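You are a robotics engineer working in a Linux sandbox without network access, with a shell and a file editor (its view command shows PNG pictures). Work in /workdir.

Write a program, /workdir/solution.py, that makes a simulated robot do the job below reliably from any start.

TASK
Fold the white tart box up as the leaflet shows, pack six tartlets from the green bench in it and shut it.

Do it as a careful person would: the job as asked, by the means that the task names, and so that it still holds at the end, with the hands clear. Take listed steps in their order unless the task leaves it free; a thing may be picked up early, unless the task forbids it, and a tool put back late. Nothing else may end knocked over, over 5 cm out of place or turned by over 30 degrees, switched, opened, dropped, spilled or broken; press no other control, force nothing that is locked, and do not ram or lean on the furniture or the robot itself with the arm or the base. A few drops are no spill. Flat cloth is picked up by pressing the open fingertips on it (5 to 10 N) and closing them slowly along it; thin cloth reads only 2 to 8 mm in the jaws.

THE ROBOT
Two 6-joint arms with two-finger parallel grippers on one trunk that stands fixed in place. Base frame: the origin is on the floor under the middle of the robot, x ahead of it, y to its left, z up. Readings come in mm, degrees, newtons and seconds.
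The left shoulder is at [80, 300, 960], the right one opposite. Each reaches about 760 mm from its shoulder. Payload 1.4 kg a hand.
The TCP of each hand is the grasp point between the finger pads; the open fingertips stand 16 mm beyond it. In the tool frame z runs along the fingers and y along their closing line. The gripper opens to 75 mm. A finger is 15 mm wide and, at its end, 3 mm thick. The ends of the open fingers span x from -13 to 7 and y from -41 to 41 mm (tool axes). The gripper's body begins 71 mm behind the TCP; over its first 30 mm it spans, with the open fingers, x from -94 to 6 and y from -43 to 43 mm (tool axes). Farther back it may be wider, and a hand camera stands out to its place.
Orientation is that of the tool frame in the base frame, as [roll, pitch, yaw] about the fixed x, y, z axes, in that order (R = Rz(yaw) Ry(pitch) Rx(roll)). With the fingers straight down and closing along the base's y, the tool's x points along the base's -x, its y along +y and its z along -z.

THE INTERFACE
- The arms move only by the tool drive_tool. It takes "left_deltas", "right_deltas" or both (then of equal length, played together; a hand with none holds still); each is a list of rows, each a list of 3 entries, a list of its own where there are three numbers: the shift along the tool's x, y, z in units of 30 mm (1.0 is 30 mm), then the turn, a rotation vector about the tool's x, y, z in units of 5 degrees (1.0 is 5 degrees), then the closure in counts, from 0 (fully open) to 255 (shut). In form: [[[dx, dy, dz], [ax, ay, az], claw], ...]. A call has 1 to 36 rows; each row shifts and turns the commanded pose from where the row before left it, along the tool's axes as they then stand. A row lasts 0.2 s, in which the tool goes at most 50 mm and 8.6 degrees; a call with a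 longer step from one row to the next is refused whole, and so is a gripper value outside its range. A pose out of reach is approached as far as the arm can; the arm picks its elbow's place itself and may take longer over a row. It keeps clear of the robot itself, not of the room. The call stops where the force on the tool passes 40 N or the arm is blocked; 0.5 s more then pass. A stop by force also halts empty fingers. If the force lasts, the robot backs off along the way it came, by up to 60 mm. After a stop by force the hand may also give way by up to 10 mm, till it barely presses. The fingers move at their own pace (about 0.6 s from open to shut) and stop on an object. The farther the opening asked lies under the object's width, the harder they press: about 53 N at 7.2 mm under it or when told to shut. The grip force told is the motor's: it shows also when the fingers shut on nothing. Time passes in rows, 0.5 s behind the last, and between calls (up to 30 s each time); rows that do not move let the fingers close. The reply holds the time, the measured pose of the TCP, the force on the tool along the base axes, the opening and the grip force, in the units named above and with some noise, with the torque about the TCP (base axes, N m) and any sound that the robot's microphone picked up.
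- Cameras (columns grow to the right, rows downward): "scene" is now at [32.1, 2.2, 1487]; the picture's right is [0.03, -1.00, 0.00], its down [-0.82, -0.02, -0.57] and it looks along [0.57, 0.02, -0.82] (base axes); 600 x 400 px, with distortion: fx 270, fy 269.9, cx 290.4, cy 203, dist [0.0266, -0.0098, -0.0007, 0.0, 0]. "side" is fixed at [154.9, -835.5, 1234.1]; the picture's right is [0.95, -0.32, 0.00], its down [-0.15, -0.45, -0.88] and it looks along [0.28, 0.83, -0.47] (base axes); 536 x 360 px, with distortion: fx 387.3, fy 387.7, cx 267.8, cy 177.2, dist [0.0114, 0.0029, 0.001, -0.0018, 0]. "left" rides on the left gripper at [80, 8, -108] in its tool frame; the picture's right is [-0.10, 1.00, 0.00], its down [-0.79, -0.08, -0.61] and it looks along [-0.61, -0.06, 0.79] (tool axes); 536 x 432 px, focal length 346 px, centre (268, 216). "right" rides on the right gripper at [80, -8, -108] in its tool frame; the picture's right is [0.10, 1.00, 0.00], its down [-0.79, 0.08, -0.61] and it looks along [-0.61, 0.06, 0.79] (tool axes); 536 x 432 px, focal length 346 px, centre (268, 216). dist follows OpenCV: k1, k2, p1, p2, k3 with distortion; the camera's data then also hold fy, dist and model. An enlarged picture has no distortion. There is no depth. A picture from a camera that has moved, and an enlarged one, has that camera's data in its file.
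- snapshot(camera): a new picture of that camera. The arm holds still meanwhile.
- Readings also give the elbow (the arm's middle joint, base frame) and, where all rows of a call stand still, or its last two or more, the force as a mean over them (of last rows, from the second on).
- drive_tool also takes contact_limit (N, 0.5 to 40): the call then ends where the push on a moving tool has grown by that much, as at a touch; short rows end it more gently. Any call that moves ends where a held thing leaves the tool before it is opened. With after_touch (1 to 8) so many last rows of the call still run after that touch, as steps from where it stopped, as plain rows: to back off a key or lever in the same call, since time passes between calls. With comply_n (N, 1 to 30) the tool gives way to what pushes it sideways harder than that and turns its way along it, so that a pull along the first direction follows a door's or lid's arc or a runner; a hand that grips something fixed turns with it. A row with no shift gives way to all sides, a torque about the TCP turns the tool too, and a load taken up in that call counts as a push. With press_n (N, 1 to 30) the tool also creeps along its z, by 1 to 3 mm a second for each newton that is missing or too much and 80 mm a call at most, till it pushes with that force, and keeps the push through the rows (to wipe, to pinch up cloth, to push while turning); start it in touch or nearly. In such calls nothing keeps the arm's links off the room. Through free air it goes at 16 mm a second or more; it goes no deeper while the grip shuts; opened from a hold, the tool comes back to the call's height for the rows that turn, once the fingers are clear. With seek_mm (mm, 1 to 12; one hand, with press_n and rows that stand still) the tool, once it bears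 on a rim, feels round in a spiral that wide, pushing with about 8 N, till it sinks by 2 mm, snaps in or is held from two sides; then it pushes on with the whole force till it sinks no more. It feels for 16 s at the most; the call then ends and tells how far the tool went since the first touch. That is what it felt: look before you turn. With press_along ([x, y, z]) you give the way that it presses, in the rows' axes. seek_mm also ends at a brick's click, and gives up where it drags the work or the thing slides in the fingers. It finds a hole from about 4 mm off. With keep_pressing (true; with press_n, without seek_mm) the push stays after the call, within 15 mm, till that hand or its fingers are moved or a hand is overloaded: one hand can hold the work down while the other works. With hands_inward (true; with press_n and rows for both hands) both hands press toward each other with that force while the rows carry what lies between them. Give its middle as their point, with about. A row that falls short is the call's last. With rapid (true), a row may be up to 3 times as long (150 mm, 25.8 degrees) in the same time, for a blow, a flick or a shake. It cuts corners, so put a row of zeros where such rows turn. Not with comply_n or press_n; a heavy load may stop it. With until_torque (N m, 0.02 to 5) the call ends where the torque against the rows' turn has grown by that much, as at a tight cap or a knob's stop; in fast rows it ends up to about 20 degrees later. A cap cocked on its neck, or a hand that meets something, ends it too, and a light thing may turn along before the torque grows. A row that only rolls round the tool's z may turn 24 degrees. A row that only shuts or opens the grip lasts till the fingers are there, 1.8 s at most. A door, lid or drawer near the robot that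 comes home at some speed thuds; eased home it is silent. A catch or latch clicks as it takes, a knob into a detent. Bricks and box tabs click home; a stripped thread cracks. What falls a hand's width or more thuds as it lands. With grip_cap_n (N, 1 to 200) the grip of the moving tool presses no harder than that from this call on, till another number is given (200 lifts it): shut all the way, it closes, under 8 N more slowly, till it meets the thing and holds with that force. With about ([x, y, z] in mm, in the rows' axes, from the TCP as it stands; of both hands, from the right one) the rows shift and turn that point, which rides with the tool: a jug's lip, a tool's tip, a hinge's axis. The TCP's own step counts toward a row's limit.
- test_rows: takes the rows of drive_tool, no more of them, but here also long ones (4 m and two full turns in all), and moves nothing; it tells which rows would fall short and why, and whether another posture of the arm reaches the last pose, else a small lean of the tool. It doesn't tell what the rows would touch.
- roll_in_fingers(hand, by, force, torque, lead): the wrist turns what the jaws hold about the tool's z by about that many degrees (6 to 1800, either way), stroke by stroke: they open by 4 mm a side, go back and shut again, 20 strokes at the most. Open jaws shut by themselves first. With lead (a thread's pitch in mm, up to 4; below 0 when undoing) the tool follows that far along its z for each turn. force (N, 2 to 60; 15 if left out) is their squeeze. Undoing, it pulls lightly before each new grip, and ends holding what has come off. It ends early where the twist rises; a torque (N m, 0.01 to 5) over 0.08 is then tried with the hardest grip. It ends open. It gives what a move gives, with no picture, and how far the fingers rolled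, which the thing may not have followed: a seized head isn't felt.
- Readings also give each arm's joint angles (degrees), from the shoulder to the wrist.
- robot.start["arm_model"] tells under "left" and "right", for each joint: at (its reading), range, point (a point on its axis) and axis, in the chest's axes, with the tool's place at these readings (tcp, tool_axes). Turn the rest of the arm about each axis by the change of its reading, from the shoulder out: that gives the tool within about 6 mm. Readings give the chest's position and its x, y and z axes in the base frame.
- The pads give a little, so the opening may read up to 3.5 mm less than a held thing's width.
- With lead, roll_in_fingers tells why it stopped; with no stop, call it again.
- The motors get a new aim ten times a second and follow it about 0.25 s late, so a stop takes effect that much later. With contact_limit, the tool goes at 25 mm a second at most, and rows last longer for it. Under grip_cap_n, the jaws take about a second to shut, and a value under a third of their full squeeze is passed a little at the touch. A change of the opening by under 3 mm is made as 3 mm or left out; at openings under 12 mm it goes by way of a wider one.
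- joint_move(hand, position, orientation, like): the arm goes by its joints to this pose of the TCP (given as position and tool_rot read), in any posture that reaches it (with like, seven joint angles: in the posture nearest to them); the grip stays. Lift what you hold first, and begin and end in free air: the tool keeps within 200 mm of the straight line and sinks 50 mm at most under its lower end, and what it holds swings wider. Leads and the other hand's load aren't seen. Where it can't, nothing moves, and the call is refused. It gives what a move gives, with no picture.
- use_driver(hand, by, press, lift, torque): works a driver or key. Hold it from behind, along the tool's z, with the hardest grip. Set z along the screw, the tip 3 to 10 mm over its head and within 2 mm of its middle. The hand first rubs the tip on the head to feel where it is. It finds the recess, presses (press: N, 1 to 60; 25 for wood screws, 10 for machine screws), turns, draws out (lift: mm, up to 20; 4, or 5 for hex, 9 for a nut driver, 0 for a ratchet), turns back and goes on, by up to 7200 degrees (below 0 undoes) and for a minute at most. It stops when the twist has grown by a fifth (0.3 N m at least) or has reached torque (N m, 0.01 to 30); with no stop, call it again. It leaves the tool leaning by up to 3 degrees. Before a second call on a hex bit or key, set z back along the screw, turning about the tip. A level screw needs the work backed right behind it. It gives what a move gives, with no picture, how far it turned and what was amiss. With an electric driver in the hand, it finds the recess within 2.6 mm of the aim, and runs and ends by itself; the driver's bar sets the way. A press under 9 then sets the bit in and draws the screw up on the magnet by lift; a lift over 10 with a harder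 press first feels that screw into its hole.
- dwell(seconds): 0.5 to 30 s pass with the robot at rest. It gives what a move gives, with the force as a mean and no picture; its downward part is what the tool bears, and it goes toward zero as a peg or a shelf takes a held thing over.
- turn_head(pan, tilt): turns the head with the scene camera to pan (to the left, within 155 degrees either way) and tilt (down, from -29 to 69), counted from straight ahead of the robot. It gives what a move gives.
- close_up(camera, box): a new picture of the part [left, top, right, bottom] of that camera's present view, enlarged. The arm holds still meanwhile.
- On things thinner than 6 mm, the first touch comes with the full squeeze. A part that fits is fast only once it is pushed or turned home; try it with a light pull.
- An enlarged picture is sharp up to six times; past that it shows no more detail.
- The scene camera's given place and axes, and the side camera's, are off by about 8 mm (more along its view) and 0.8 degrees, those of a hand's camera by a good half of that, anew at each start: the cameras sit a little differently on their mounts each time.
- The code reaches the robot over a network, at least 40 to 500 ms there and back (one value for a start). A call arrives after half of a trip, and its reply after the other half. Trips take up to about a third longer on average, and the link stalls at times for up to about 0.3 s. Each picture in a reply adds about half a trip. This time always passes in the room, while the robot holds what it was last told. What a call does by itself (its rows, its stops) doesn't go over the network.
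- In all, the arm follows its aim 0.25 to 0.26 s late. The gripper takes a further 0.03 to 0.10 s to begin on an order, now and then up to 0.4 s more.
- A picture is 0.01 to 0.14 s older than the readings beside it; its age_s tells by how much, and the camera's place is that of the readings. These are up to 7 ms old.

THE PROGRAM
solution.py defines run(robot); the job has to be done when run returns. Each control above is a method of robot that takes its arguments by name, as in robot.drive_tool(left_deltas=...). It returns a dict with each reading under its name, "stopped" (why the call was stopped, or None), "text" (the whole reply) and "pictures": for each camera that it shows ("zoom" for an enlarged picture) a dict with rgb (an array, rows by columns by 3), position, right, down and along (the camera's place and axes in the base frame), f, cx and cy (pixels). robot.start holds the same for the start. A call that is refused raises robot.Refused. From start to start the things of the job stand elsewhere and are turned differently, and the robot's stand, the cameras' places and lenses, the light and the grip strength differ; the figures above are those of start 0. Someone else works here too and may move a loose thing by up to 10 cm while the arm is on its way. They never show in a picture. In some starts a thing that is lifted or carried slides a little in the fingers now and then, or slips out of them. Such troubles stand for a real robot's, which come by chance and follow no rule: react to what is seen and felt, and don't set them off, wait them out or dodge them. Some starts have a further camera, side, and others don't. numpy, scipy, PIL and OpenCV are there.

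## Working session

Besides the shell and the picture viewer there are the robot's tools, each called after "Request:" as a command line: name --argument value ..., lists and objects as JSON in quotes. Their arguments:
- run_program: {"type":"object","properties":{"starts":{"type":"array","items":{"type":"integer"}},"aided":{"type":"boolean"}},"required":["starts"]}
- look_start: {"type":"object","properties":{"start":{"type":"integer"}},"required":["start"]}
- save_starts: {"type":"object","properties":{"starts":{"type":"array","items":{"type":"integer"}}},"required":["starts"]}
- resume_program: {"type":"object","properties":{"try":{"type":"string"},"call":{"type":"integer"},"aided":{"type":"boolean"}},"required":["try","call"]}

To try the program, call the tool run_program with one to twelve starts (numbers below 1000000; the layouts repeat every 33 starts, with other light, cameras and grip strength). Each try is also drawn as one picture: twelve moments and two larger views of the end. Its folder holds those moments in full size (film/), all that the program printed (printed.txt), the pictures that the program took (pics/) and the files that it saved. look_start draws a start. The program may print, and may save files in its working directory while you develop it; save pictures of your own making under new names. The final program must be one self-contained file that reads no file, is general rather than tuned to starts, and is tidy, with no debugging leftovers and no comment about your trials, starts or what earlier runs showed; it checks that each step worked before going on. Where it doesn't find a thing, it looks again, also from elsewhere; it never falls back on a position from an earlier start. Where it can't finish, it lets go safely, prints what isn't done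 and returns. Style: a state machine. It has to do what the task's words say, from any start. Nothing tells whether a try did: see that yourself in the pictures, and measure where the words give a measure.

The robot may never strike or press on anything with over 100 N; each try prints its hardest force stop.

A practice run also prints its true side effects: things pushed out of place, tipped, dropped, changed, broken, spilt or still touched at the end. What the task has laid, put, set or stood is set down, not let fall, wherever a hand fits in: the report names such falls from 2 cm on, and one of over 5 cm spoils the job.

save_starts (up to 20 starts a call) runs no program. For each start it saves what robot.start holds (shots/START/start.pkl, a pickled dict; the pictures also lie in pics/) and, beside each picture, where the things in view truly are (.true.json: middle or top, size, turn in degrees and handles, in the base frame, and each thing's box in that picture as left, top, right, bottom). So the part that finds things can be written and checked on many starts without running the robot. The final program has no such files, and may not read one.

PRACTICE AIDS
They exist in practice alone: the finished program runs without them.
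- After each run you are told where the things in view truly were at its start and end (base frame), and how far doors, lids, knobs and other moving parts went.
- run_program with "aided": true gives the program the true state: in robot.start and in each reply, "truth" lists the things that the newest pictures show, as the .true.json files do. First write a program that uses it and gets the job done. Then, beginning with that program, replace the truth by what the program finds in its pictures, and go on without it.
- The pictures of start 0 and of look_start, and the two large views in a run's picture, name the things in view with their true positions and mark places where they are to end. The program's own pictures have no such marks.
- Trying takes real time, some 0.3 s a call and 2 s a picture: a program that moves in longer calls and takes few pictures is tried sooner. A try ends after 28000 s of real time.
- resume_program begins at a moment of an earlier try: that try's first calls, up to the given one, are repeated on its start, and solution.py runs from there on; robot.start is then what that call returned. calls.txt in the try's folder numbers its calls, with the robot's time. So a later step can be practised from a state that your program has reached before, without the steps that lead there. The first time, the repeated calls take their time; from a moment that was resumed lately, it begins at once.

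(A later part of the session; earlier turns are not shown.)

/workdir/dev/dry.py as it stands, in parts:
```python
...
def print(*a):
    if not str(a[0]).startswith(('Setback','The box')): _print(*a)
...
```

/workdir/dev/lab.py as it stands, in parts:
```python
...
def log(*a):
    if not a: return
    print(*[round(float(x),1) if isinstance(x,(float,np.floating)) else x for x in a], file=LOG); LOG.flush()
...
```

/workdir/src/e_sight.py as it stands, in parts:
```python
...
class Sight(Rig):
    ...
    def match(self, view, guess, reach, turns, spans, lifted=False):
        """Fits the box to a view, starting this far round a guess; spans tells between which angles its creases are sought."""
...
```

```bash
cd /workdir; cat > dev/f.sh <<'EOF'
#!/bin/sh
# f.sh run_start from-regex to-regex [grep -v]
cd /workdir; sed 's/  */ /g; s/\[ /[/g; s/ \]/]/g; s/\.\([] ]\)/\1/g; s/ t0//; s/tips //' runs/$1/log.txt | awk -v a="$2" -v b="$3" '$0~a{p=1} p{print} p&&$0~b{exit}' | grep -v -E "^ conf|!! right hand would|!! left hand would${4:+|$4}" | cut -c1-${W:-160}
EOF
chmod +x dev/f.sh; dev/f.sh 096_start2 "folding the near front" "cannot be made"; python3 - <<'EOF'
import re,glob,numpy as np
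for f in sorted(glob.glob('/workdir/runs/096_*/log.txt')):
    o=[]
    for l in open(f):
        if l.startswith('transfer'): o.append('|'+l.split()[1][0]+l.split()[2])
        m=re.match(r'\s+> (picked|set) tart-tcp \[(.*?)\] in box \[(.*?)\] tilt (\S+) err \[(.*?)\] w (\S+) g (\S+)',l)
        if m: o.append(f"e{float(m[5].split()[2]):.0f}"+(f" w{float(m[6]):.0f} g{m[7]}" if m[1]=='picked' else ''))
    print(f[18:-8],' '.join(o))
EOF
```

```text
@254 folding the near front ear t=519/513
prise inner wall 0.5 (0, 15, 1) 45
 > held r [6 -181 -6] [6 -139 -4] err [6 -4 -2] F [2 -0 25] w 41.5 g 11 box[419 -203] y181 iw=0
 > tilted r [7 -139 -0] err [7 8 -13] F [-2 -1 12] w 0.0 g 24 box[419 -201] y181 iw=0
 look270 0.42 [408 -208] 180 e [0 1 -0] iw=1(0)
prise inner wall 0.6 (0, 15, 1) 45
 > held r [7 -182 -5] [6 -135 -3] err [6 -3 -1] F [3 2 25] w 46.7 g 9 box[418 -197] y181 iw=0
 > tilted r [7 -165 30] [7 -134 -0] err [6 -1 -0] F [-2 -1 20] w 43.2 g 11 box[418 -197] y181 iw=41
 look287 0.42 [408 -204] 180 e [0 0 -0] iw=13(16)
prise inner wall 12.8 (0, 15, 1) 45
 > held r [6 -180 -5] [6 -136 -3] err [6 -3 -2] F [1 -1 23] w 44.1 g 13 box[418 -194] y181 iw=16
 > tilted r [6 -163 30] [6 -134 0] err [6 -0 0] F [-0 0 20] w 41.5 g 12 box[418 -194] y181 iw=60
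 look304 0.42 [408 -200] 180 e [-0 0 -0] iw=27(28)
prise inner wall 26.8 (0, 15, 1) 50
 > held r [7 -173 -3] [6 -135 -1] err [6 -1 0] F [3 0 19] w 38.3 g 12 box[418 -190] y181 iw=32
 > tilted r [7 -134 3] err [8 10 -11] F [-1 2 14] w 2.3 g 15 box[415 -187] y180 iw=123
 ~moved [-2 13] drive_tool ['with_room:1932', 'start_inner_wall:1508', 'prise:1381']
 look321 0.40 [402 -178] 178 e [0 0 -0] iw=66(65)
@322 folding the inner wall t=644/616
roll 27
 > hold r [-123 3 8] [-49 3 -1] err [5 2 -3] F [5 2 19] w 75.1 g 0 box[411 -173] y179 
 look330 0.39 [402 -179] 178 e [0 -0 -0] 
 > up l [40 -106 46] [41 -87 74] err [-5 -2 4] F [5 -8 4] w 33.6 g 1 box[411 -173] y179 fw=7 wt=7 iw=115
 > roll l [46 -86 30] [46 -54 62] err [-0 1 -1] F [-0 -2 -6] w 45.5 g 0 box[411 -173] y179 fw=-0 wt=-0 iw=65
 > roll l [45 -91 30] [44 -51 51] err [-2 -4 0] F [5 -8 2] w 45.5 g 0 box[411 -173] y179 fw=-0 wt=-0 iw=65
 > roll l [46 -90 31] [46 -46 41] err [0 -2 -0] F [7 -9 1] w 45.5 g 0 box[411 -173] y179 fw=-0 wt=-0 iw=65
 > roll l [46 -92 30] [46 -49 30] err [0 -2 -1] F [6 -11 1] w 42.6 g 0 box[411 -173] y179 fw=-0 wt=-0 iw=65
 > pinch l [52 -77 11] err [6 -5 -20] F [-4 6 -1] w 2.3 g 50 box[409 -170] y178 fw=0 wt=-0 iw=65
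@353 squeezed t=692/663
 > press r [-79 -71 42] err [5 5 -13] F [-3 -1 20] w 0.0 g 37 box[412 -173] y178 t3 fw=0 wt=-0 iw=65
 > pressed r [-74 -70 37] err [9 5 -17] F [-2 -2 26] w 0.0 g 37 box[412 -173] y178 fw=0 wt=-0 iw=65
 > eased l [55 -83 21] [55 -70 21] err [7 -3 -10] F [-2 7 -3] w 12.8 g 0 box[412 -173] y178 fw=0 wt=-0 iw=65
 > pressed r [-74 -71 37] err [9 5 -17] F [-2 -2 27] w 0.0 g 37 box[412 -174] y178 fw=0 wt=-0 iw=65
 > eased l [53 -82 20] [53 -70 20] err [5 -2 -3] F [2 -2 2] w 11.9 g 0 box[412 -174] y178 fw=0 wt=-0 iw=65
 !! stopped in row 6 (right hand): the force on the tool passed its limit at 186 N (the readings are from after the stop); the commanded pose is now the m
SETBACK stopped in row 6 (right hand): the force on the tool passed its limit at 186 N (the readings are from after th ['with_room:1932', 'roll_front:1576', 'lo
 look386 0.28 [403 -180] 176 e [-0 -1 0] fw=1(1) wt=-0(-0) iw=64(65) ns=81(70) fbe=-15(-8)
 look387 0.28 [403 -180] 176 e [-0 -1 0] fw=2(1) wt=-1(-0) iw=65(65) ns=81(70) fbe=-15(-8)
roll 30
 > hold r [-123 5 6] [-48 4 -2] err [4 4 -4] F [5 2 17] w 74.8 g 0 box[413 -174] y177 
 look396 0.24 [403 -180] 176 e [-0 -1 0] ns=81(70) fbe=-15(-8)
 look397 0.24 [403 -180] 176 e [-0 -1 0] ns=81(70) fbe=-15(-8)
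 > up l [43 -105 45] [43 -85 73] err [-5 -1 4] F [5 -7 4] w 33.9 g 0 box[413 -174] y177 fw=6 wt=7 iw=116
 > roll l [47 -88 30] [46 -55 62] err [-0 0 -2] F [0 -1 -6] w 46.1 g 0 box[412 -175] y177 fw=-0 wt=0 iw=66
 > roll l [46 -90 29] [45 -49 51] err [-1 -3 -0] F [5 -7 2] w 46.1 g 0 box[412 -175] y177 fw=-0 wt=0 iw=66
 > roll l [45 -93 30] [45 -47 40] err [-2 -3 -2] F [5 -9 1] w 46.1 g 0 box[412 -175] y177 fw=-0 wt=0 iw=66
 > roll l [45 -93 31] [44 -50 31] err [-2 -4 -1] F [7 -10 1] w 42.9 g 0 box[412 -175] y177 fw=-0 wt=0 iw=66
 > pinch l [53 -79 13] err [6 -6 -18] F [-5 9 -4] w 2.3 g 50 box[410 -173] y176 fw=0 wt=0 iw=66
@420 squeezed t=797/784
 > press r [-63 -77 42] err [5 2 -12] F [1 -2 20] w 0.0 g 34 box[412 -176] y176 t3 fw=0 wt=0 iw=66
 > pressed r [-59 -76 37] err [9 3 -18] F [0 -2 27] w 0.0 g 34 box[412 -176] y176 fw=0 wt=0 iw=66
 > eased l [56 -85 23] [56 -72 23] err [7 -4 -8] F [-3 4 -3] w 12.8 g 0 box[412 -176] y176 fw=0 wt=0 iw=66
 > pressed r [-59 -76 36] err [9 3 -18] F [-0 -2 26] w 0.0 g 34 box[412 -177] y176 fw=0 wt=0 iw=66
 > eased l [52 -82 19] [52 -69 19] err [3 -0 -2] F [1 -2 3] w 13.0 g 0 box[412 -177] y176 fw=0 wt=0 iw=66
 > pressed r [-62 -72 37] err [6 5 -18] F [-6 -3 28] w 0.0 g 34 box[413 -177] y176 fw=0 wt=0 iw=66
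 > eased l [52 -83 17] [52 -70 17] err [3 -1 -4] F [2 -1 3] w 12.8 g 0 box[413 -177] y176 fw=0 wt=0 iw=66
 > pressed r [-62 -72 37] err [6 5 -18] F [-5 -2 27] w 0.0 g 34 box[413 -177] y176 fw=0 wt=0 iw=66
 > eased l [52 -82 17] [52 -71 17] err [3 -1 -4] F [1 -1 4] w 11.9 g 0 box[413 -177] y176 fw=0 wt=0 iw=66
 > pressed r [-28 -59 -1] err [36 22 -56] F [-3 -2 14] w 0.0 g 34 box[414 -178] y176 fw=0 wt=0 iw=66
 > eased l [53 -84 16] [53 -72 15] err [3 -2 -5] F [0 0 2] w 12.8 g 0 box[414 -178] y176 fw=0 wt=0 iw=66
 > pressed r [-28 -59 -1] err [36 22 -56] F [-3 -1 14] w 0.0 g 34 box[414 -178] y176 fw=0 wt=0 iw=66
 > eased l [53 -84 15] [53 -72 15] err [2 -2 -6] F [5 -7 1] w 12.2 g 0 box[414 -178] y176 fw=0 wt=0 iw=66
 > pressed r [-39 -50 -2] err [25 28 -56] F [-5 -4 16] w 0.0 g 34 box[415 -178] y176 fw=0 wt=0 iw=66
 > eased l [53 -84 14] [53 -72 14] err [2 -2 -7] F [1 -0 3] w 12.8 g 0 box[415 -178] y176 fw=0 wt=0 iw=66
 > pressed r [-39 -50 -2] err [25 28 -56] F [-5 -4 16] w 0.0 g 34 box[415 -178] y176 fw=0 wt=0 iw=66
 > eased l [54 -84 14] [53 -71 14] err [2 -2 -7] F [3 -4 2] w 12.2 g 0 box[415 -178] y176 fw=0 wt=0 iw=66
 look482 0.24 [407 -184] 175 e [1 -1 -0] fw=75(0) wt=87(0) iw=109(66) ns=90(68) ffe=91(74) fbe=-13(-8)
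 look483 0.26 [407 -184] 175 e [1 -0 -0] fw=-4(0) wt=89(0) iw=88(66) ns=90(68) ffe=91(74) fbe=-13(-8)
roll 21
 > hold r [-125 9 7] [-51 7 -1] err [3 6 -3] F [4 3 17] w 74.8 g 0 box[416 -177] y176 
 look492 0.15 [408 -183] 175 e [2 -0 -0] fw=75(0) wt=87(0) iw=109(66) ns=90(68) ffe=91(74) fbe=-13(-8)
 look493 0.16 [408 -183] 175 e [2 -0 -0] fw=75(0) wt=87(0) iw=105(66) ns=89(68) ffe=91(74) fbe=-13(-8)
 look494 0.16 [408 -183] 175 e [2 -0 -0] fw=75(0) wt=87(0) iw=109(66) ns=90(68) ffe=91(74) fbe=-13(-8)
 look495 0.16 [408 -183] 175 e [2 -0 -0] fw=75(0) wt=87(0) iw=105(66) ns=90(68) ffe=91(74) fbe=-13(-8)
 look496 0.17 [409 -183] 175 e [2 -0 -0] fw=75(0) wt=87(0) iw=109(66) ns=90(68) ffe=91(74) fbe=-13(-8)
 look497 0.16 [408 -183] 175 e [2 -1 -0] fw=75(0) wt=87(0) iw=104(66) ns=90(68) ffe=91(74) fbe=-13(-8)
SETBACK the box cannot be made out ['with_room:1932', 'roll_front:1552', 'look:1144'] box[416 -176] y176 
start10 |r24 e2 w41 g2.3 e2 |l24 e2 w43 g1.8 e2 |l24 e0 w41 g3.1 e-2 |l0 e1 w42 g2.9 e-2 |r16 e-0 w43 g2.3 e2 |l16 e0 w42 g3.8 e-1 |l0 e-0 w42 g2.8 e-1 |r0 e-1 w43 g2.4 e-0
start11 |l0 e1 w41 g4.3 e-0 |l38 e3 w42 g3.4 e1 |l0 e0 w38 g11.8 e2 |l24 e-0 w42 g4.4 e0 |r0 e9 w43 g2.3 e-0 |r24 e-1 w41 g5.0 e0 |l16 e-1 w44 g2.0 e2 |l24 e1 w42 g3.7 e0 |l24 e2 w42 g3.3 e-1 |l24 e2 w41 g3.8 e0
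start12 |l24 e-0 w43 g2.1 e2 |r0 e4 w41 g3.2 e2 |r0 e2 w43 g2.4 e0 |r24 e-0 w43 g2.5 e0 |l8 e-2 w41 g3.0 e-4 |l24 e2 w44 g1.8 e-1 |l24 e1 w46 g2.2 e1 |r0 e-0 w43 g1.8 e1
start13 |r0 e3 w43 g2.1 e0 |l16 e2 w43 g2.6 e-1 |l24 e2 w43 g2.4 e1 |l0 e2 w42 g3.1 e0 |r24 e2 w41 g3.3 e1 |l24 e1 w43 g1.9 e2 |l38 e15 w26 g0.0 |l38 e-2 w44 g2.5 e-1 |r0 e3 w42 g2.2 e1
start2 
start3 |l16 e1 w39 g16.1 e2 |l0 e0 w42 g3.4 e2 |l38 e-4 w44 g2.8 e-1 |r0 e-1 w46 g1.5 e1 |r24 e2 w42 g4.3 e0 |l16 e0 w40 g2.5 e-2 |l24 e-1 w44 g2.3 e0 |l24 e2 w41 g3.9 e1 |r38 e-2 w43 g3.1 e-1 |r0 e2 w46 g2.1 e2
start4 |r0 e-1 w47 g1.3 e-1 |l16 e1 w43 g2.2 e-2 |l24 e2 w42 g4.5 e-2 |l0 e2 w43 g2.6 e2 |r24 e2 w43 g3.3 e1 |l38 e3 w43 g3.3 e1 |r0 e0 w39 g12.7 e1 |l48.5 e-1 w43 g3.1 e-2 |r8 e-0 w42 g3.1 e1
start5 |l31 e1 w43 g2.2 e1 |l0 e2 w43 g2.1 e1 |l0 e-0 w38 g4.7 e0 |l0 e-0 w42 g2.3 e-1 |r0 e7 w43 g1.6 e1 |r24 e7 w43 g1.2 e0 |l16 e2 w42 g2.4 e-0 |l24 e1 w43 g2.0 e-2 |l24 e-1 w43 g1.9 e-0 |l24 e2 w43 g1.4 e-2
start8 |r24 e5 w43 g2.4 e0 |l24 e2 w41 g3.5 e0 |l24 e-0 w43 g2.6 e0 |l0 e-1 w41 g3.5 e-1 |r16 e2 w42 g2.4 e0 |l24 e-3 w44 g1.0 e-2 |l24 e-3 w44 g1.6 e-0 |r0 e-1 w43 g1.7 e1
start9 |l31 e0 w43 g2.1 e1 |l16 e1 w42 g3.2 e-0 |l0 e2 w42 g2.2 e1 |r0 e1 w42 g3.1 e-0 |r0 e2 w43 g2.1 e-2 |r24 e2 w43 g1.9 e1 |l24 e1 w42 g2.6 e-2 |l24 e1 w44 g2.0 e-1 |r31 e2 w42 g2.6 e-0 |r8 e-3 w43 g1.8 e-0
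```

```bash
cd /workdir; ls; wc -l src/*.py; ls runs | tail -15
```

```text
__pycache__
dev
m.png
m2.png
pics
runs
shots
solution.py
src
src_090
src_095
src_hold
src_old
start0
   167 src/a_geom.py
   106 src/b_box.py
   205 src/c_eyes.py
   326 src/d_rig.py
   350 src/e_sight.py
   155 src/f_hands.py
   421 src/g_fold.py
   230 src/h_pack.py
   158 src/i_shut.py
    91 src/j_job.py
     2 src/z_run.py
  2211 total
095_start11
095_start2
095_start5
095_start7
095_start9
096_start10
096_start11
096_start12
096_start13
096_start2
096_start3
096_start4
096_start5
096_start8
096_start9
```

```bash
cd /workdir; cat src/g_fold.py
```

```text
# ------------------------------------------------------------------ folding

SIDES = ('near side', 'far side')
WINGS = ('far wing', 'near wing')
LOCKED = {'front wall': 90, 'wall top': 83, 'inner wall': 97, 'near side': 89.5, 'far side': 89.5, 'near front ear': 90, 'far front ear': 90}
# Places for the box: farther from the robot than the bench asks for, y, and turn.
WORK_PLACES = [(0, -215, 180), (0, -215, 191), (0, -200, 172), (0, -235, 198), (0, -250, 174), (0, -175, 170), (-15, -250, 198), (15, -215, 191)]
PACKING_PLACES = [(0, -140, 176), (0, -140, 190), (0, -150, 165), (25, -140, 176), (-25, -140, 176), (0, -110, 182), (0, -175, 176)]
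INNER_WALL = ('inner wall', (-25, 0, 25), 46, 5)
# The way of the leading fingertip that rolls the front wall over: inward of the crease, height, tilt, opening.
RAISE = [(-135, 40, 52, 0), (-124, 9, 52, 0), (-71, 9, 52, 0), (-65, 24, 52, 0), (-54, 42, 53, 10), (-39, 56, 54, 22), (-23, 64, 55, 30),
         (-6, 68, 55, 34), (12, 67, 52, 38)]
ROLL = [(24, 62, 44, 46), (33, 50, 28, 47), (35, 40, 12, 46), (32, 30, 0, 42)]
SQUEEZE = [(28, 31, 0, 32), (22, 31, 0, 25), (16, 30, 0, 18), (10, 30, 0, 10)]


class Folding(Hands):
    """The leaflet's steps. Card springs back, so each crease is taken well past where it is to stand, and held there."""

    def work_places(self):
        x = min(max(self.edge + 68, 365), np.interp(-215, PLAN_Y, self.left.fence) - 165)
        return [lying(x + more, y, yaw) for more, y, yaw in WORK_PLACES]

    def packing_places(self):
        return [lying(max(self.edge + 90, 400) + more, y, yaw) for more, y, yaw in PACKING_PLACES]

    def plan_prise(self, name, spots, span, inset):
        """Where the jaws stand astride a panel, how far they can tip, the panel's extent and their opening."""
        arm, crease, angle = self.right, self.box.crease(name), self.box.angles[name]
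        extent = span * cos(angle) + CARD / 2 * sin(angle)
        width = min(extent + inset + 10, OPEN)
        level = -np.degrees(CARD / width) - .9
        other, things = self.other(arm), self.standing(*hanging_on(name))

        def most_tilt(choice):
            T = crease @ astride(level, -inset, width, *choice)
            room = arm.leeway([T, T @ shift(z=-55), shift(x=-14) @ T], width, other, things)
            if room <= 3:
                return None
            tilt = next((k for k in range(5, 60, 5) if arm.room(crease @ astride(k, -inset, extent, *choice), extent, other, things) <= 3), 60)
            return tilt - 5, min(room, 10)

        def score(choice):
            found = most_tilt(choice)
            return found and sum(found) - .2 * abs(choice[1]) - .02 * abs(choice[0])

        choice = best([(a, lean, flip) for a in spots for lean in (0, -15, 15) for flip in (1, -1)], score, 'lifting the ' + name)
        return choice, level, most_tilt(choice)[0], extent, width

    def prise(self, name, spots, span, inset):
        """Lifts a panel that lies on the bench: the jaws take it from its crease to its edge, and the hand tips inward."""
        arm, crease, angle = self.right, self.box.crease(name), self.box.angles[name]
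        choice, level, tilt, extent, width = self.plan_prise(name, spots, span, inset)
        forces = (21, 14) if angle < 15 else (13, 10)
        log('prise', name, angle, choice, tilt)
        T, height = crease @ astride(level, -inset, width, *choice), span * sin(angle)
        self.approach(arm, T @ shift(z=-height - 40), T @ shift(z=-height - 12), width)
        self.expect(self.box.bent({name: max(angle + 12, 20)}), name)
        T = shift(z=-3) @ T
        self.move(arm, T @ shift(z=-8), rest=0)
        self.move(arm, [T, (T, None, -forces[0] * UP)], step=5)
        self.move(arm, T, width=0, rest=5, grip_cap_n=15)
        held = arm.opening
        self.show(arm, 'held')
        if held > extent - 11:
            inner = -inset + (width - held) / 2
            self.move(arm, [(shift(z=-3) @ crease @ astride(k, inner, held, *choice), 0, -np.interp(k, [20, 45], forces) * UP)
                            for k in np.r_[np.arange(level + 4, tilt, 4), tilt]], rest=0, twist=9, grip_cap_n=15, yielding=True)
        self.show(arm, 'tilted')
        self.move(arm, [(shift(z=6) @ arm.aim, None, (0, 0, 0)), (shift(z=10) @ arm.aim, min(arm.opening + 16, OPEN))],
                  width=min(arm.opening + 4, OPEN), grip_cap_n=200, yielding=True)
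        self.move(arm, T @ shift(z=-55), twist=8, rest=0)

    def plan_pinch(self, name, place):
        """How to close the jaws on a side that stands a little open, and how far it can be folded with the box at place."""
        arm, crease, angle, span = self.right, self.box.crease(name), self.box.angles[name], WIDTHS[name]
        moved, other, plans = self.box.moved(place).crease(name), self.other(arm), []
        for ahead in 0, 12, 24, 34, 44, 52, 58:
            start = angle + ahead
            if angle < 15 or start > max(95, angle):
                continue
            lowest = max(5 * cos(ahead) / sin(angle), (4 + (span * sin(ahead) + 11) * cos(start)) / sin(start))
            for choice in [(a, lean, flip) for a in (0, -40, 40) for lean in (0, -15, 15, -30, 30) for flip in (1, -1)]:
                overlap = min(span * cos(ahead) - lowest - .12 * abs(choice[1]), 26)
                if overlap < 13:
                    continue
                closing = [jaws_at_edge(crease, span, start, skew, overlap, choice) for skew in np.linspace(ahead, 0, 8)]
                entry = closing[0][0]
                room = arm.leeway([entry, entry @ shift(z=-45), closing[-1]], closing[0][1] + 19, other)
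                if room <= 3:
                    continue
                top = next((a for a in range(80, 155, 5) if arm.room(moved @ along_panel(a, span - overlap, *choice), 3, other) <= 3), 155) - 5
                if top >= 120:
                    value = top + min(room, 10) + .5 * min(overlap, 20) - .2 * ahead - .15 * abs(choice[1]) - .03 * abs(choice[0])
                    plans.append((value, (start, top, closing, (span - overlap, *choice))))
        return max(plans, key=lambda plan: plan[0])[1] if plans else None

    def raise_side(self, name):
        """Prises a side up till the jaws can pinch it; pinched, it takes the box to its work place and is folded."""
        arm, place = self.right, self.work_places()[0]
        plan = self.plan_pinch(name, place)
        if plan is None:
            return self.prise(name, (0, -40, 40), WIDTHS[name], 6)
        start, top, closing, grip = plan
        log('fold', name, start, top, np.round(grip))
        here, there, upright = self.box.crease(name), self.box.moved(place).crease(name), max(start, 80)

        def arc(crease, first, last, count):
            return [crease @ along_panel(a, *grip) for a in np.linspace(first, last, count)]

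        poses, widths = zip(*closing)
        self.approach(arm, poses[0] @ shift(z=-45), poses[0] @ shift(z=-30), widths[0] + 19)
        self.expect(self.box.bent({name: sprung(upright)}), name)
        self.move(arm, poses[0], step=6)
        self.move(arm, [(poses[0], widths[0] + 8)] + list(zip(poses[:1] + poses, widths + (0,))), rest=3, yielding=True)
        self.check_pinch(arm, name)
        self.expect(self.box.moved(place).bent({name: sprung(top) + 3}), *hanging_on(name))
        self.move(arm, arc(here, start, upright, 6) + arc(there, upright, upright, 1), step=14, twist=5)
        self.move(arm, arc(there, upright, top, 10), twist=8)
        self.take(self.robot.dwell(seconds=12))
        self.show(arm, 'top')
        self.move(arm, arc(there, top, 83, 9), twist=8)
        self.let_go(arm, 30, -50 * arm.aim[:3, 2])

    def ear_pose(self, name, angle, side_angle, flip, lean):
        crease = self.box.bent({PANELS[name][0]: side_angle}).crease(name)
        upward = np.sign(crease[2, 1])
        return crease @ along_panel(angle, 41, upward * 29, (90 + lean) * upward, flip)

    def ear_entry(self, name, ahead, side, *grip):
        """The pose in which the open jaws come down on an ear as it stands."""
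        angle, halfway = self.box.angles[name], (self.box.angles[PANELS[name][0]] + side) / 2
        return pose(self.ear_pose(name, angle + ahead / 3, halfway, *grip)[:3, 3], self.ear_pose(name, angle + ahead, side, *grip)[:3, :3])

    def plan_ear(self, name, target, sides):
        """How to pinch an ear from above and turn it to target, and the poses that this takes."""
        arm, angle = self.right, self.box.angles[name]

        def poses(choice):
            ahead, *grip = choice
            return [self.ear_pose(name, a, *grip) for a in np.linspace(angle + ahead, target, 9)] + [
                self.ear_pose(name, 85, *grip) @ shift(z=-40), self.ear_entry(name, *choice) @ shift(z=-42)]

        def score(choice):
            room = arm.leeway(poses(choice), 20)
            return min(room, 10) - .1 * choice[0] - .2 * abs(choice[1] - 86) - .15 * abs(choice[3]) if room > 2.5 else None

        choice = best([(ahead, side, flip, lean) for ahead in (0, 12, 24) for side in sides for flip in (1, -1) for lean in (0, -12, 12)],
                      score, 'folding the ' + name)
        return choice, poses(choice)

    def fold_ear(self, name, choice, target, seconds):
        """Turns an ear about its upright crease, while the other hand holds the box."""
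        arm, angle, side = self.right, self.box.angles[name], PANELS[name][0]
        ahead, *grip = choice
        log(name, angle, choice)
        T, entry = self.ear_pose(name, angle + ahead, *grip), self.ear_entry(name, *choice)
        width = 26 + abs(self.box.angles[side] - grip[0]) * .6 + ahead * .7
        self.approach(arm, entry @ shift(z=-42), entry @ shift(z=-30), width, confirm=False)
        self.move(arm, entry, step=6)
        self.move(arm, (T, 0), step=3, rest=3, yielding=True)
        self.check_pinch(arm, name)
        rest = sprung(target) + seconds / 4
        self.expect(self.box.bent({name: rest}), name, side)
        self.move(arm, [self.ear_pose(name, a, *grip) for a in np.linspace(angle + ahead, target, 21)], twist=8)
        self.take(self.robot.dwell(seconds=seconds))
        self.show(arm, 'top')
        self.move(arm, [self.ear_pose(name, a, *grip) for a in np.linspace(target, rest, 10)], twist=8)
        self.let_go(arm, 26, -45 * arm.aim[:3, 2])

    def fold_front_ear(self, name):
        def plan():
            spots = [(x, -152, CARD) for x in ((35, 0, -30) if name == 'far front ear' else (-60, -30, 0))]
            choice, poses = self.plan_ear(name, 150, (78, 86))
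            return choice, self.plan_press(self.left, apply(self.box.place, spots), self.right.sweep(poses, 20))

        if self.ready(plan, self.work_places(), SIDES):
            choice, T = plan()
            self.press(self.left, T, 10)
            self.look()
            self.fold_ear(name, choice, 150, 5)
            self.release(self.left)

    def fold_back_ear(self, name):
        def plan():
            walls = [wall for wall in (*SIDES, 'front wall') if wall != PANELS[name][0]]
            choice, poses = self.plan_ear(name, 155, (90,))
            return choice, self.plan_grip([self.left], walls, [(self.box.place, self.right.sweep(poses, 10))])

        if self.ready(plan, self.work_places(), SIDES):
            choice, grip = plan()
            self.grip(*grip)
            self.look()
            self.fold_ear(name, choice, 155, 15)
            self.let_go(self.left, 24, 50 * UP)

    def start_inner_wall(self):
        if self.ready(lambda: (self.plan_prise(*INNER_WALL), self.plan_roll()), self.work_places(), SIDES):
            self.prise(*INNER_WALL)

    def plan_upright(self, name, rival):
        """How the jaws stand astride a side with one fingertip on the floor: their pose when open, then their pose and opening
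        when they have set the side upright, and how far back they are clear of it."""
        arm, crease, span = self.right, self.box.crease(name), WIDTHS[name]
        things = self.standing(*hanging_on(name))
        inset, tilt = min(50, OPEN - 10 - span * cos(self.box.angles[name])), 8
        width = CARD / 2 + inset * cos(tilt) + span * cos(95 - tilt)

        def place(choice, opening):
            return shift(z=-2) @ crease @ astride(tilt, -inset, opening, *choice)

        def score(choice):
            room = min(arm.room(place(choice, OPEN), OPEN, rival, things), arm.room(place(choice, OPEN) @ shift(z=-75), OPEN))
            return min(room, 12) - .05 * abs(choice[1]) - .1 * abs(choice[0]) if room > 3 else None

        choice = best([(a, lean, flip) for a in (0, -20, -40) for lean in (0, -15, 15, -28, 28, -40, 40) for flip in (1, -1)],
                      score, 'holding the ' + name)
        return place(choice, OPEN), (place(choice, width), width), span / cos(choice[1])

    def rolling(self, points, lean):
        return [(self.box.crease('front wall') @ leading_tip(*point, 47, lean, 1), point[3]) for point in points]

    def plan_roll(self):
        """The left hand's lean for the roll, and the right hand's hold on the far side."""
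        def score(lean):
            room = self.left.leeway(self.rolling(RAISE + ROLL + SQUEEZE, lean), None, None, tartlet_balls(self.tartlets))
            return min(room, 10) - .2 * abs(lean - 21) if room > 3.5 else None

        lean = best([15, 18, 21, 24, 27, 30], score, 'the front wall')
        self.plan_lock(self.left.sweep(self.rolling(SQUEEZE[-1:], lean), None), 4)
        return lean, self.plan_upright('far side', self.left.sweep(self.rolling(RAISE + ROLL, lean), None))

    def roll_front(self):
        """The left hand shovels the front wall up, rolls the inner wall over the ears and squeezes the two together."""
        if not self.ready(self.plan_roll, self.work_places(), SIDES):
            return
        left, right, path = self.left, self.right, self.rolling
        lean, (T, upright, clear) = self.plan_roll()
        log('roll', lean)
        self.approach(right, T @ shift(z=-clear - 25), T @ shift(z=-clear - 10), OPEN)
        self.move(right, [T @ shift(z=-12), T, (T, None, -14 * UP)], step=8, rest=0)
        self.show(right, 'hold')
        self.look()
        axes = self.box.crease('front wall')[:3, :3]
        raising = [(*item, axes @ unit([-point[1], 0, -point[0]]) * 1.5) for item, point in zip(path(RAISE, lean), RAISE)]
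        self.approach(left, raising[0][0], raising[0][0], 0, confirm=False)
        self.expect(self.box.bent({'front wall': 48, 'wall top': 25, 'inner wall': 62}), *hanging_on('front wall'))
        self.move(left, path(RAISE[1:3], lean), step=9)
        self.move(left, raising[3:-1], step=9, twist=4, yielding=True)
        self.show(left, 'up')
        self.move(right, upright, step=2)
        self.move(left, raising[-1:], step=9, twist=4, yielding=True)
        for item, point in zip(path(ROLL, lean), ROLL):
            for _ in range(4):
                self.track(left, [item], 16, step=9, twist=4, yielding=True)
                if left.pose[2, 3] - left.aim[2, 3] < 6 or point[2] > 20:
                    break
            self.show(left, 'roll')
        self.move(left, left.aim, push=-4 * UP, yielding=True)
        self.move(right, right.aim, width=upright[1] + 7, yielding=True)
        for item in path(SQUEEZE, lean):
            self.move(left, [item], step=9, rest=2, yielding=True)
        self.move(left, left.aim, width=0, push=(0, 0, 0), rest=4, yielding=True)
        self.check_pinch(left, 'rolled wall', 11.5)
        self.let_go(right, OPEN, -70 * right.aim[:3, 2])
        self.mark('squeezed')
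        self.lock_front()

    def plan_lock(self, rival, least):
        """Where the right fingertips press on the wall's top. Under load the command lies well beside the hand and needs room, too."""
        arm, crease = self.right, self.box.crease('front wall')

        def place(choice):
            along, roll, lean = choice
            return fingertips(apply(crease, [-3.5, along, 56]), crease[:3, :3] @ heading(roll), crease[:3, :3] @ [0, sin(lean), -cos(lean)])

        def score(choice):
            room, q = arm.leeway([place(choice), shift(z=40) @ place(choice)], 0, rival), arm.solve(place(choice))
            loaded = gap_between(arm.cover(q + arm.give(q) @ (-30 * UP), 0), rival) / 3 + 2
            return min(room, loaded, 8) - .02 * abs(choice[0]) - 3 * abs(sin(choice[1])) - .2 * choice[2] if room > least else None

        return place(best([(a, roll, lean) for a in (-55, -70, -85) for roll in range(0, 360, 30) for lean in (0, 8, 16)], score, 'the wall top'))

    def lock_front(self):
        """The right hand presses on the rolled wall's top while the left one works the inner wall till both tabs click home."""
        left, right = self.left, self.right
        T = self.plan_lock(np.vstack([left.cover(q, 12) for q in (left.goal, left.joints)]), 0)
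        slack, inward = self.box, -self.box.crease('front wall')[:3, 0]
        self.expect(self.box.bent(LOCKED))
        self.move(right, right.aim, width=0, rest=2)
        self.press(right, T, 20, confirm=False)
        for attempt in range(8):
            if self.clicks > 1:
                break
            if attempt == 1:
                self.move(left, shift(z=BENCH + 13 - apply(left.pose, [0, 0, TIP])[2]) @ left.aim, step=6, yielding=True)
            if attempt in (2, 4, 6):
                T = shift(*inward * {2: 2, 4: -5, 6: 3}[attempt]) @ T
                self.move(right, [(right.aim, None, (0, 0, 0)), shift(z=8) @ T], step=5)
                self.settle(right)
                self.move(right, [shift(z=-3) @ T, (shift(z=-3) @ T, None, -14 * UP)], step=5, rest=0)
            self.move(left, left.aim, width=0, rest=5, grip_cap_n=200 if attempt % 2 else 5, yielding=True)
            self.move(right, right.aim, push=-28 * UP, rest=2)
            self.show(right, 'pressed')
            self.move(left, left.aim, width=12.5, rest=4, grip_cap_n=200, yielding=True)
            self.show(left, 'eased')
        self.before = slack
        self.release(right)
        self.let_go(left, 26 if self.clicks > 1 else 60, 55 * UP)

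    def locked(self):
        return self.clicks > 1 and self.box.angles['front wall'] > 76

    def plan_back(self):
        """The right hand's poses that roll the tray, held by a side, from flat to upright over its back crease."""
        arm, box = self.right, self.box
        hinge = box.crease('back wall')

        def poses(choice, count):
            slide, wall, *grip = choice
            T = box.crease(wall) @ along_panel(90, 23, 0, *grip)
            return [hinge @ shift(-slide * min(a / 25, 1), 0, min(a / 4, 2)) @ spin([0, 1, 0], a) @ invert(hinge) @ T for a in np.linspace(0, 90, count)]

        def score(choice):
            room = arm.leeway(poses(choice, 7), 9, self.other(arm))
            return min(room, 12) - .1 * abs(choice[2]) - .02 * choice[0] if room > 3 else None

        return poses(best([(slide, wall, lean, flip) for slide in (60, 120) for wall in SIDES for lean in (-30, -15, 15, 30) for flip in (1, -1)],
                          score, 'raising the back wall'), 19)

    def raise_back(self):
        """Rolls the tray over its back crease while the lid lies on the bench, and sets it down again."""
        if not self.ready(self.plan_back, self.work_places(), SIDES):
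            return
        arm, poses = self.right, self.plan_back()
        self.grip(arm, poses[0])
        self.expect(self.box.bent({'back wall': 39}), 'back wall')
        arm.way_down = arm.aim
        self.move(arm, poses, step=14, twist=5)
        self.take(self.robot.dwell(seconds=20))
        self.show(arm, 'top')
        self.move(arm, poses[::-1], step=14, twist=5)
        self.let_go(arm, 24, 50 * UP)

    def plan_lid_fold(self, box, name, target, rival=None):
        """How the right hand pinches a wing from its upper end, or the flap from its edge: its pose by the panel's angle."""
        arm, start = self.right, box.angles[name]

        def place(choice, angle, part):
            _, tilt, along, lean, flip = choice
            crease = box.bent({'back wall': box.angles['back wall'] + tilt * part}).crease(name)
            return crease @ along_panel(angle, 22 if name == 'flap' else 29, along, lean, flip)

        def poses(choice):
            path = [place(choice, np.interp(t, [0, 1], [start + choice[0], target]), t) for t in np.linspace(0, 1, 7)]
            return path + [path[0] @ shift(z=-50), place(choice, sprung(target), 0) @ shift(z=-45)]

        def score(choice):
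            room = arm.leeway(poses(choice), 20, rival)
            return min(room, 10) - .15 * choice[0] - .06 * abs(choice[1]) - .02 * abs(choice[2]) if room > 3 else None

        if name == 'flap':
            grips = [(tilt, along, lean, flip) for tilt in (0, -15, -30) for along in (0, -40, 40) for lean in (0, -25, 25) for flip in (1, -1)]
        else:
            up = 1 if name == 'near wing' else -1
            grips = [(tilt, up * 38, up * lean, up) for tilt in (0, 15, 30) for lean in (72, 62, 82)]
        choice = best([(ahead, *grip) for ahead in (0, 15, 30) for grip in grips], score, 'folding the ' + name)
        return choice[0], lambda angle, part: place(choice, angle, part), poses(choice)

    def fold_on_lid(self, name, target, seconds):
        """Folds a wing or the flap, while the left hand holds the tray."""
        arm, start = self.right, self.box.angles[name]
        ahead, place, _ = self.plan_lid_fold(self.box, name, target, self.other(arm))
        entry = pose(place(start + ahead / 3, 0)[:3, 3], place(start + ahead, 0)[:3, :3])
        self.approach(arm, entry @ shift(z=-50), entry @ shift(z=-32), 30 + .7 * ahead, confirm=False)
        self.move(arm, entry, step=6)
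        self.move(arm, (place(start + ahead, 0), 0), step=3, rest=3, yielding=True)
        self.check_pinch(arm, name)
        rest = sprung(target) + seconds / 5
        self.expect(self.box.bent({name: rest}), name)
        self.move(arm, [place(np.interp(t, [0, 1], [start + ahead, target]), t) for t in np.linspace(0, 1, 20)], twist=8)
        self.take(self.robot.dwell(seconds=seconds))
        self.show(arm, 'top')
        self.move(arm, [place(np.interp(t, [0, 1], [rest, target]), t) for t in np.linspace(1, 0, 10)], twist=8)
        self.let_go(arm, 30, -45 * arm.aim[:3, 2])
        self.park(arm)

    def plan_wings(self, names):
        """Where the tray is held tipped for the wings, and the left hand's grip on it."""
        for more, y, yaw in (0, -160, 125), (-20, -160, 125), (0, -160, 115), (20, -160, 125), (-20, -190, 120):
            tipped = lying(max(self.edge + 110, 432) + more, y, yaw) @ shift(y=-80) @ spin([1, 0, 0], 15) @ shift(y=80)
            with suppress(Setback):
                swept = np.vstack([self.right.sweep(self.plan_lid_fold(self.box.moved(tipped), name, 157)[2], 20) for name in names])
                return tipped, self.plan_grip([self.left], ['front wall'], [(tipped, swept), (self.packing_places()[0], None)])
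        raise Setback('no pose of the hands will do for the wings')

    def fold_wings(self, names):
        """The left hand turns the tray and tips it forward, which brings the wings within the right hand's reach."""
        if not self.ready(partial(self.plan_wings, names), self.work_places() + self.packing_places(), SIDES):
            return
        tipped, grip = self.plan_wings(names)
        self.grip(*grip)
        self.carry(self.left, tipped)
        for name in names:
            self.look(lifted=True)
            self.fold_on_lid(name, 157, 30)
        self.look(lifted=True)
        self.carry(self.left, self.packing_places()[0])
        self.let_go(self.left, 24, 50 * UP)

    def fold_flap(self):
        def plan():
            swept = self.right.sweep(self.plan_lid_fold(self.box, 'flap', 110)[2], 20)
            return self.plan_grip([self.left], ['front wall'], [(self.box.place, swept)])

        if self.ready(plan, self.packing_places(), (*SIDES, 'front wall')):
            self.grip(*plan())
            self.look()
            self.fold_on_lid('flap', 110, 1)
            self.let_go(self.left, 24, 50 * UP)
```

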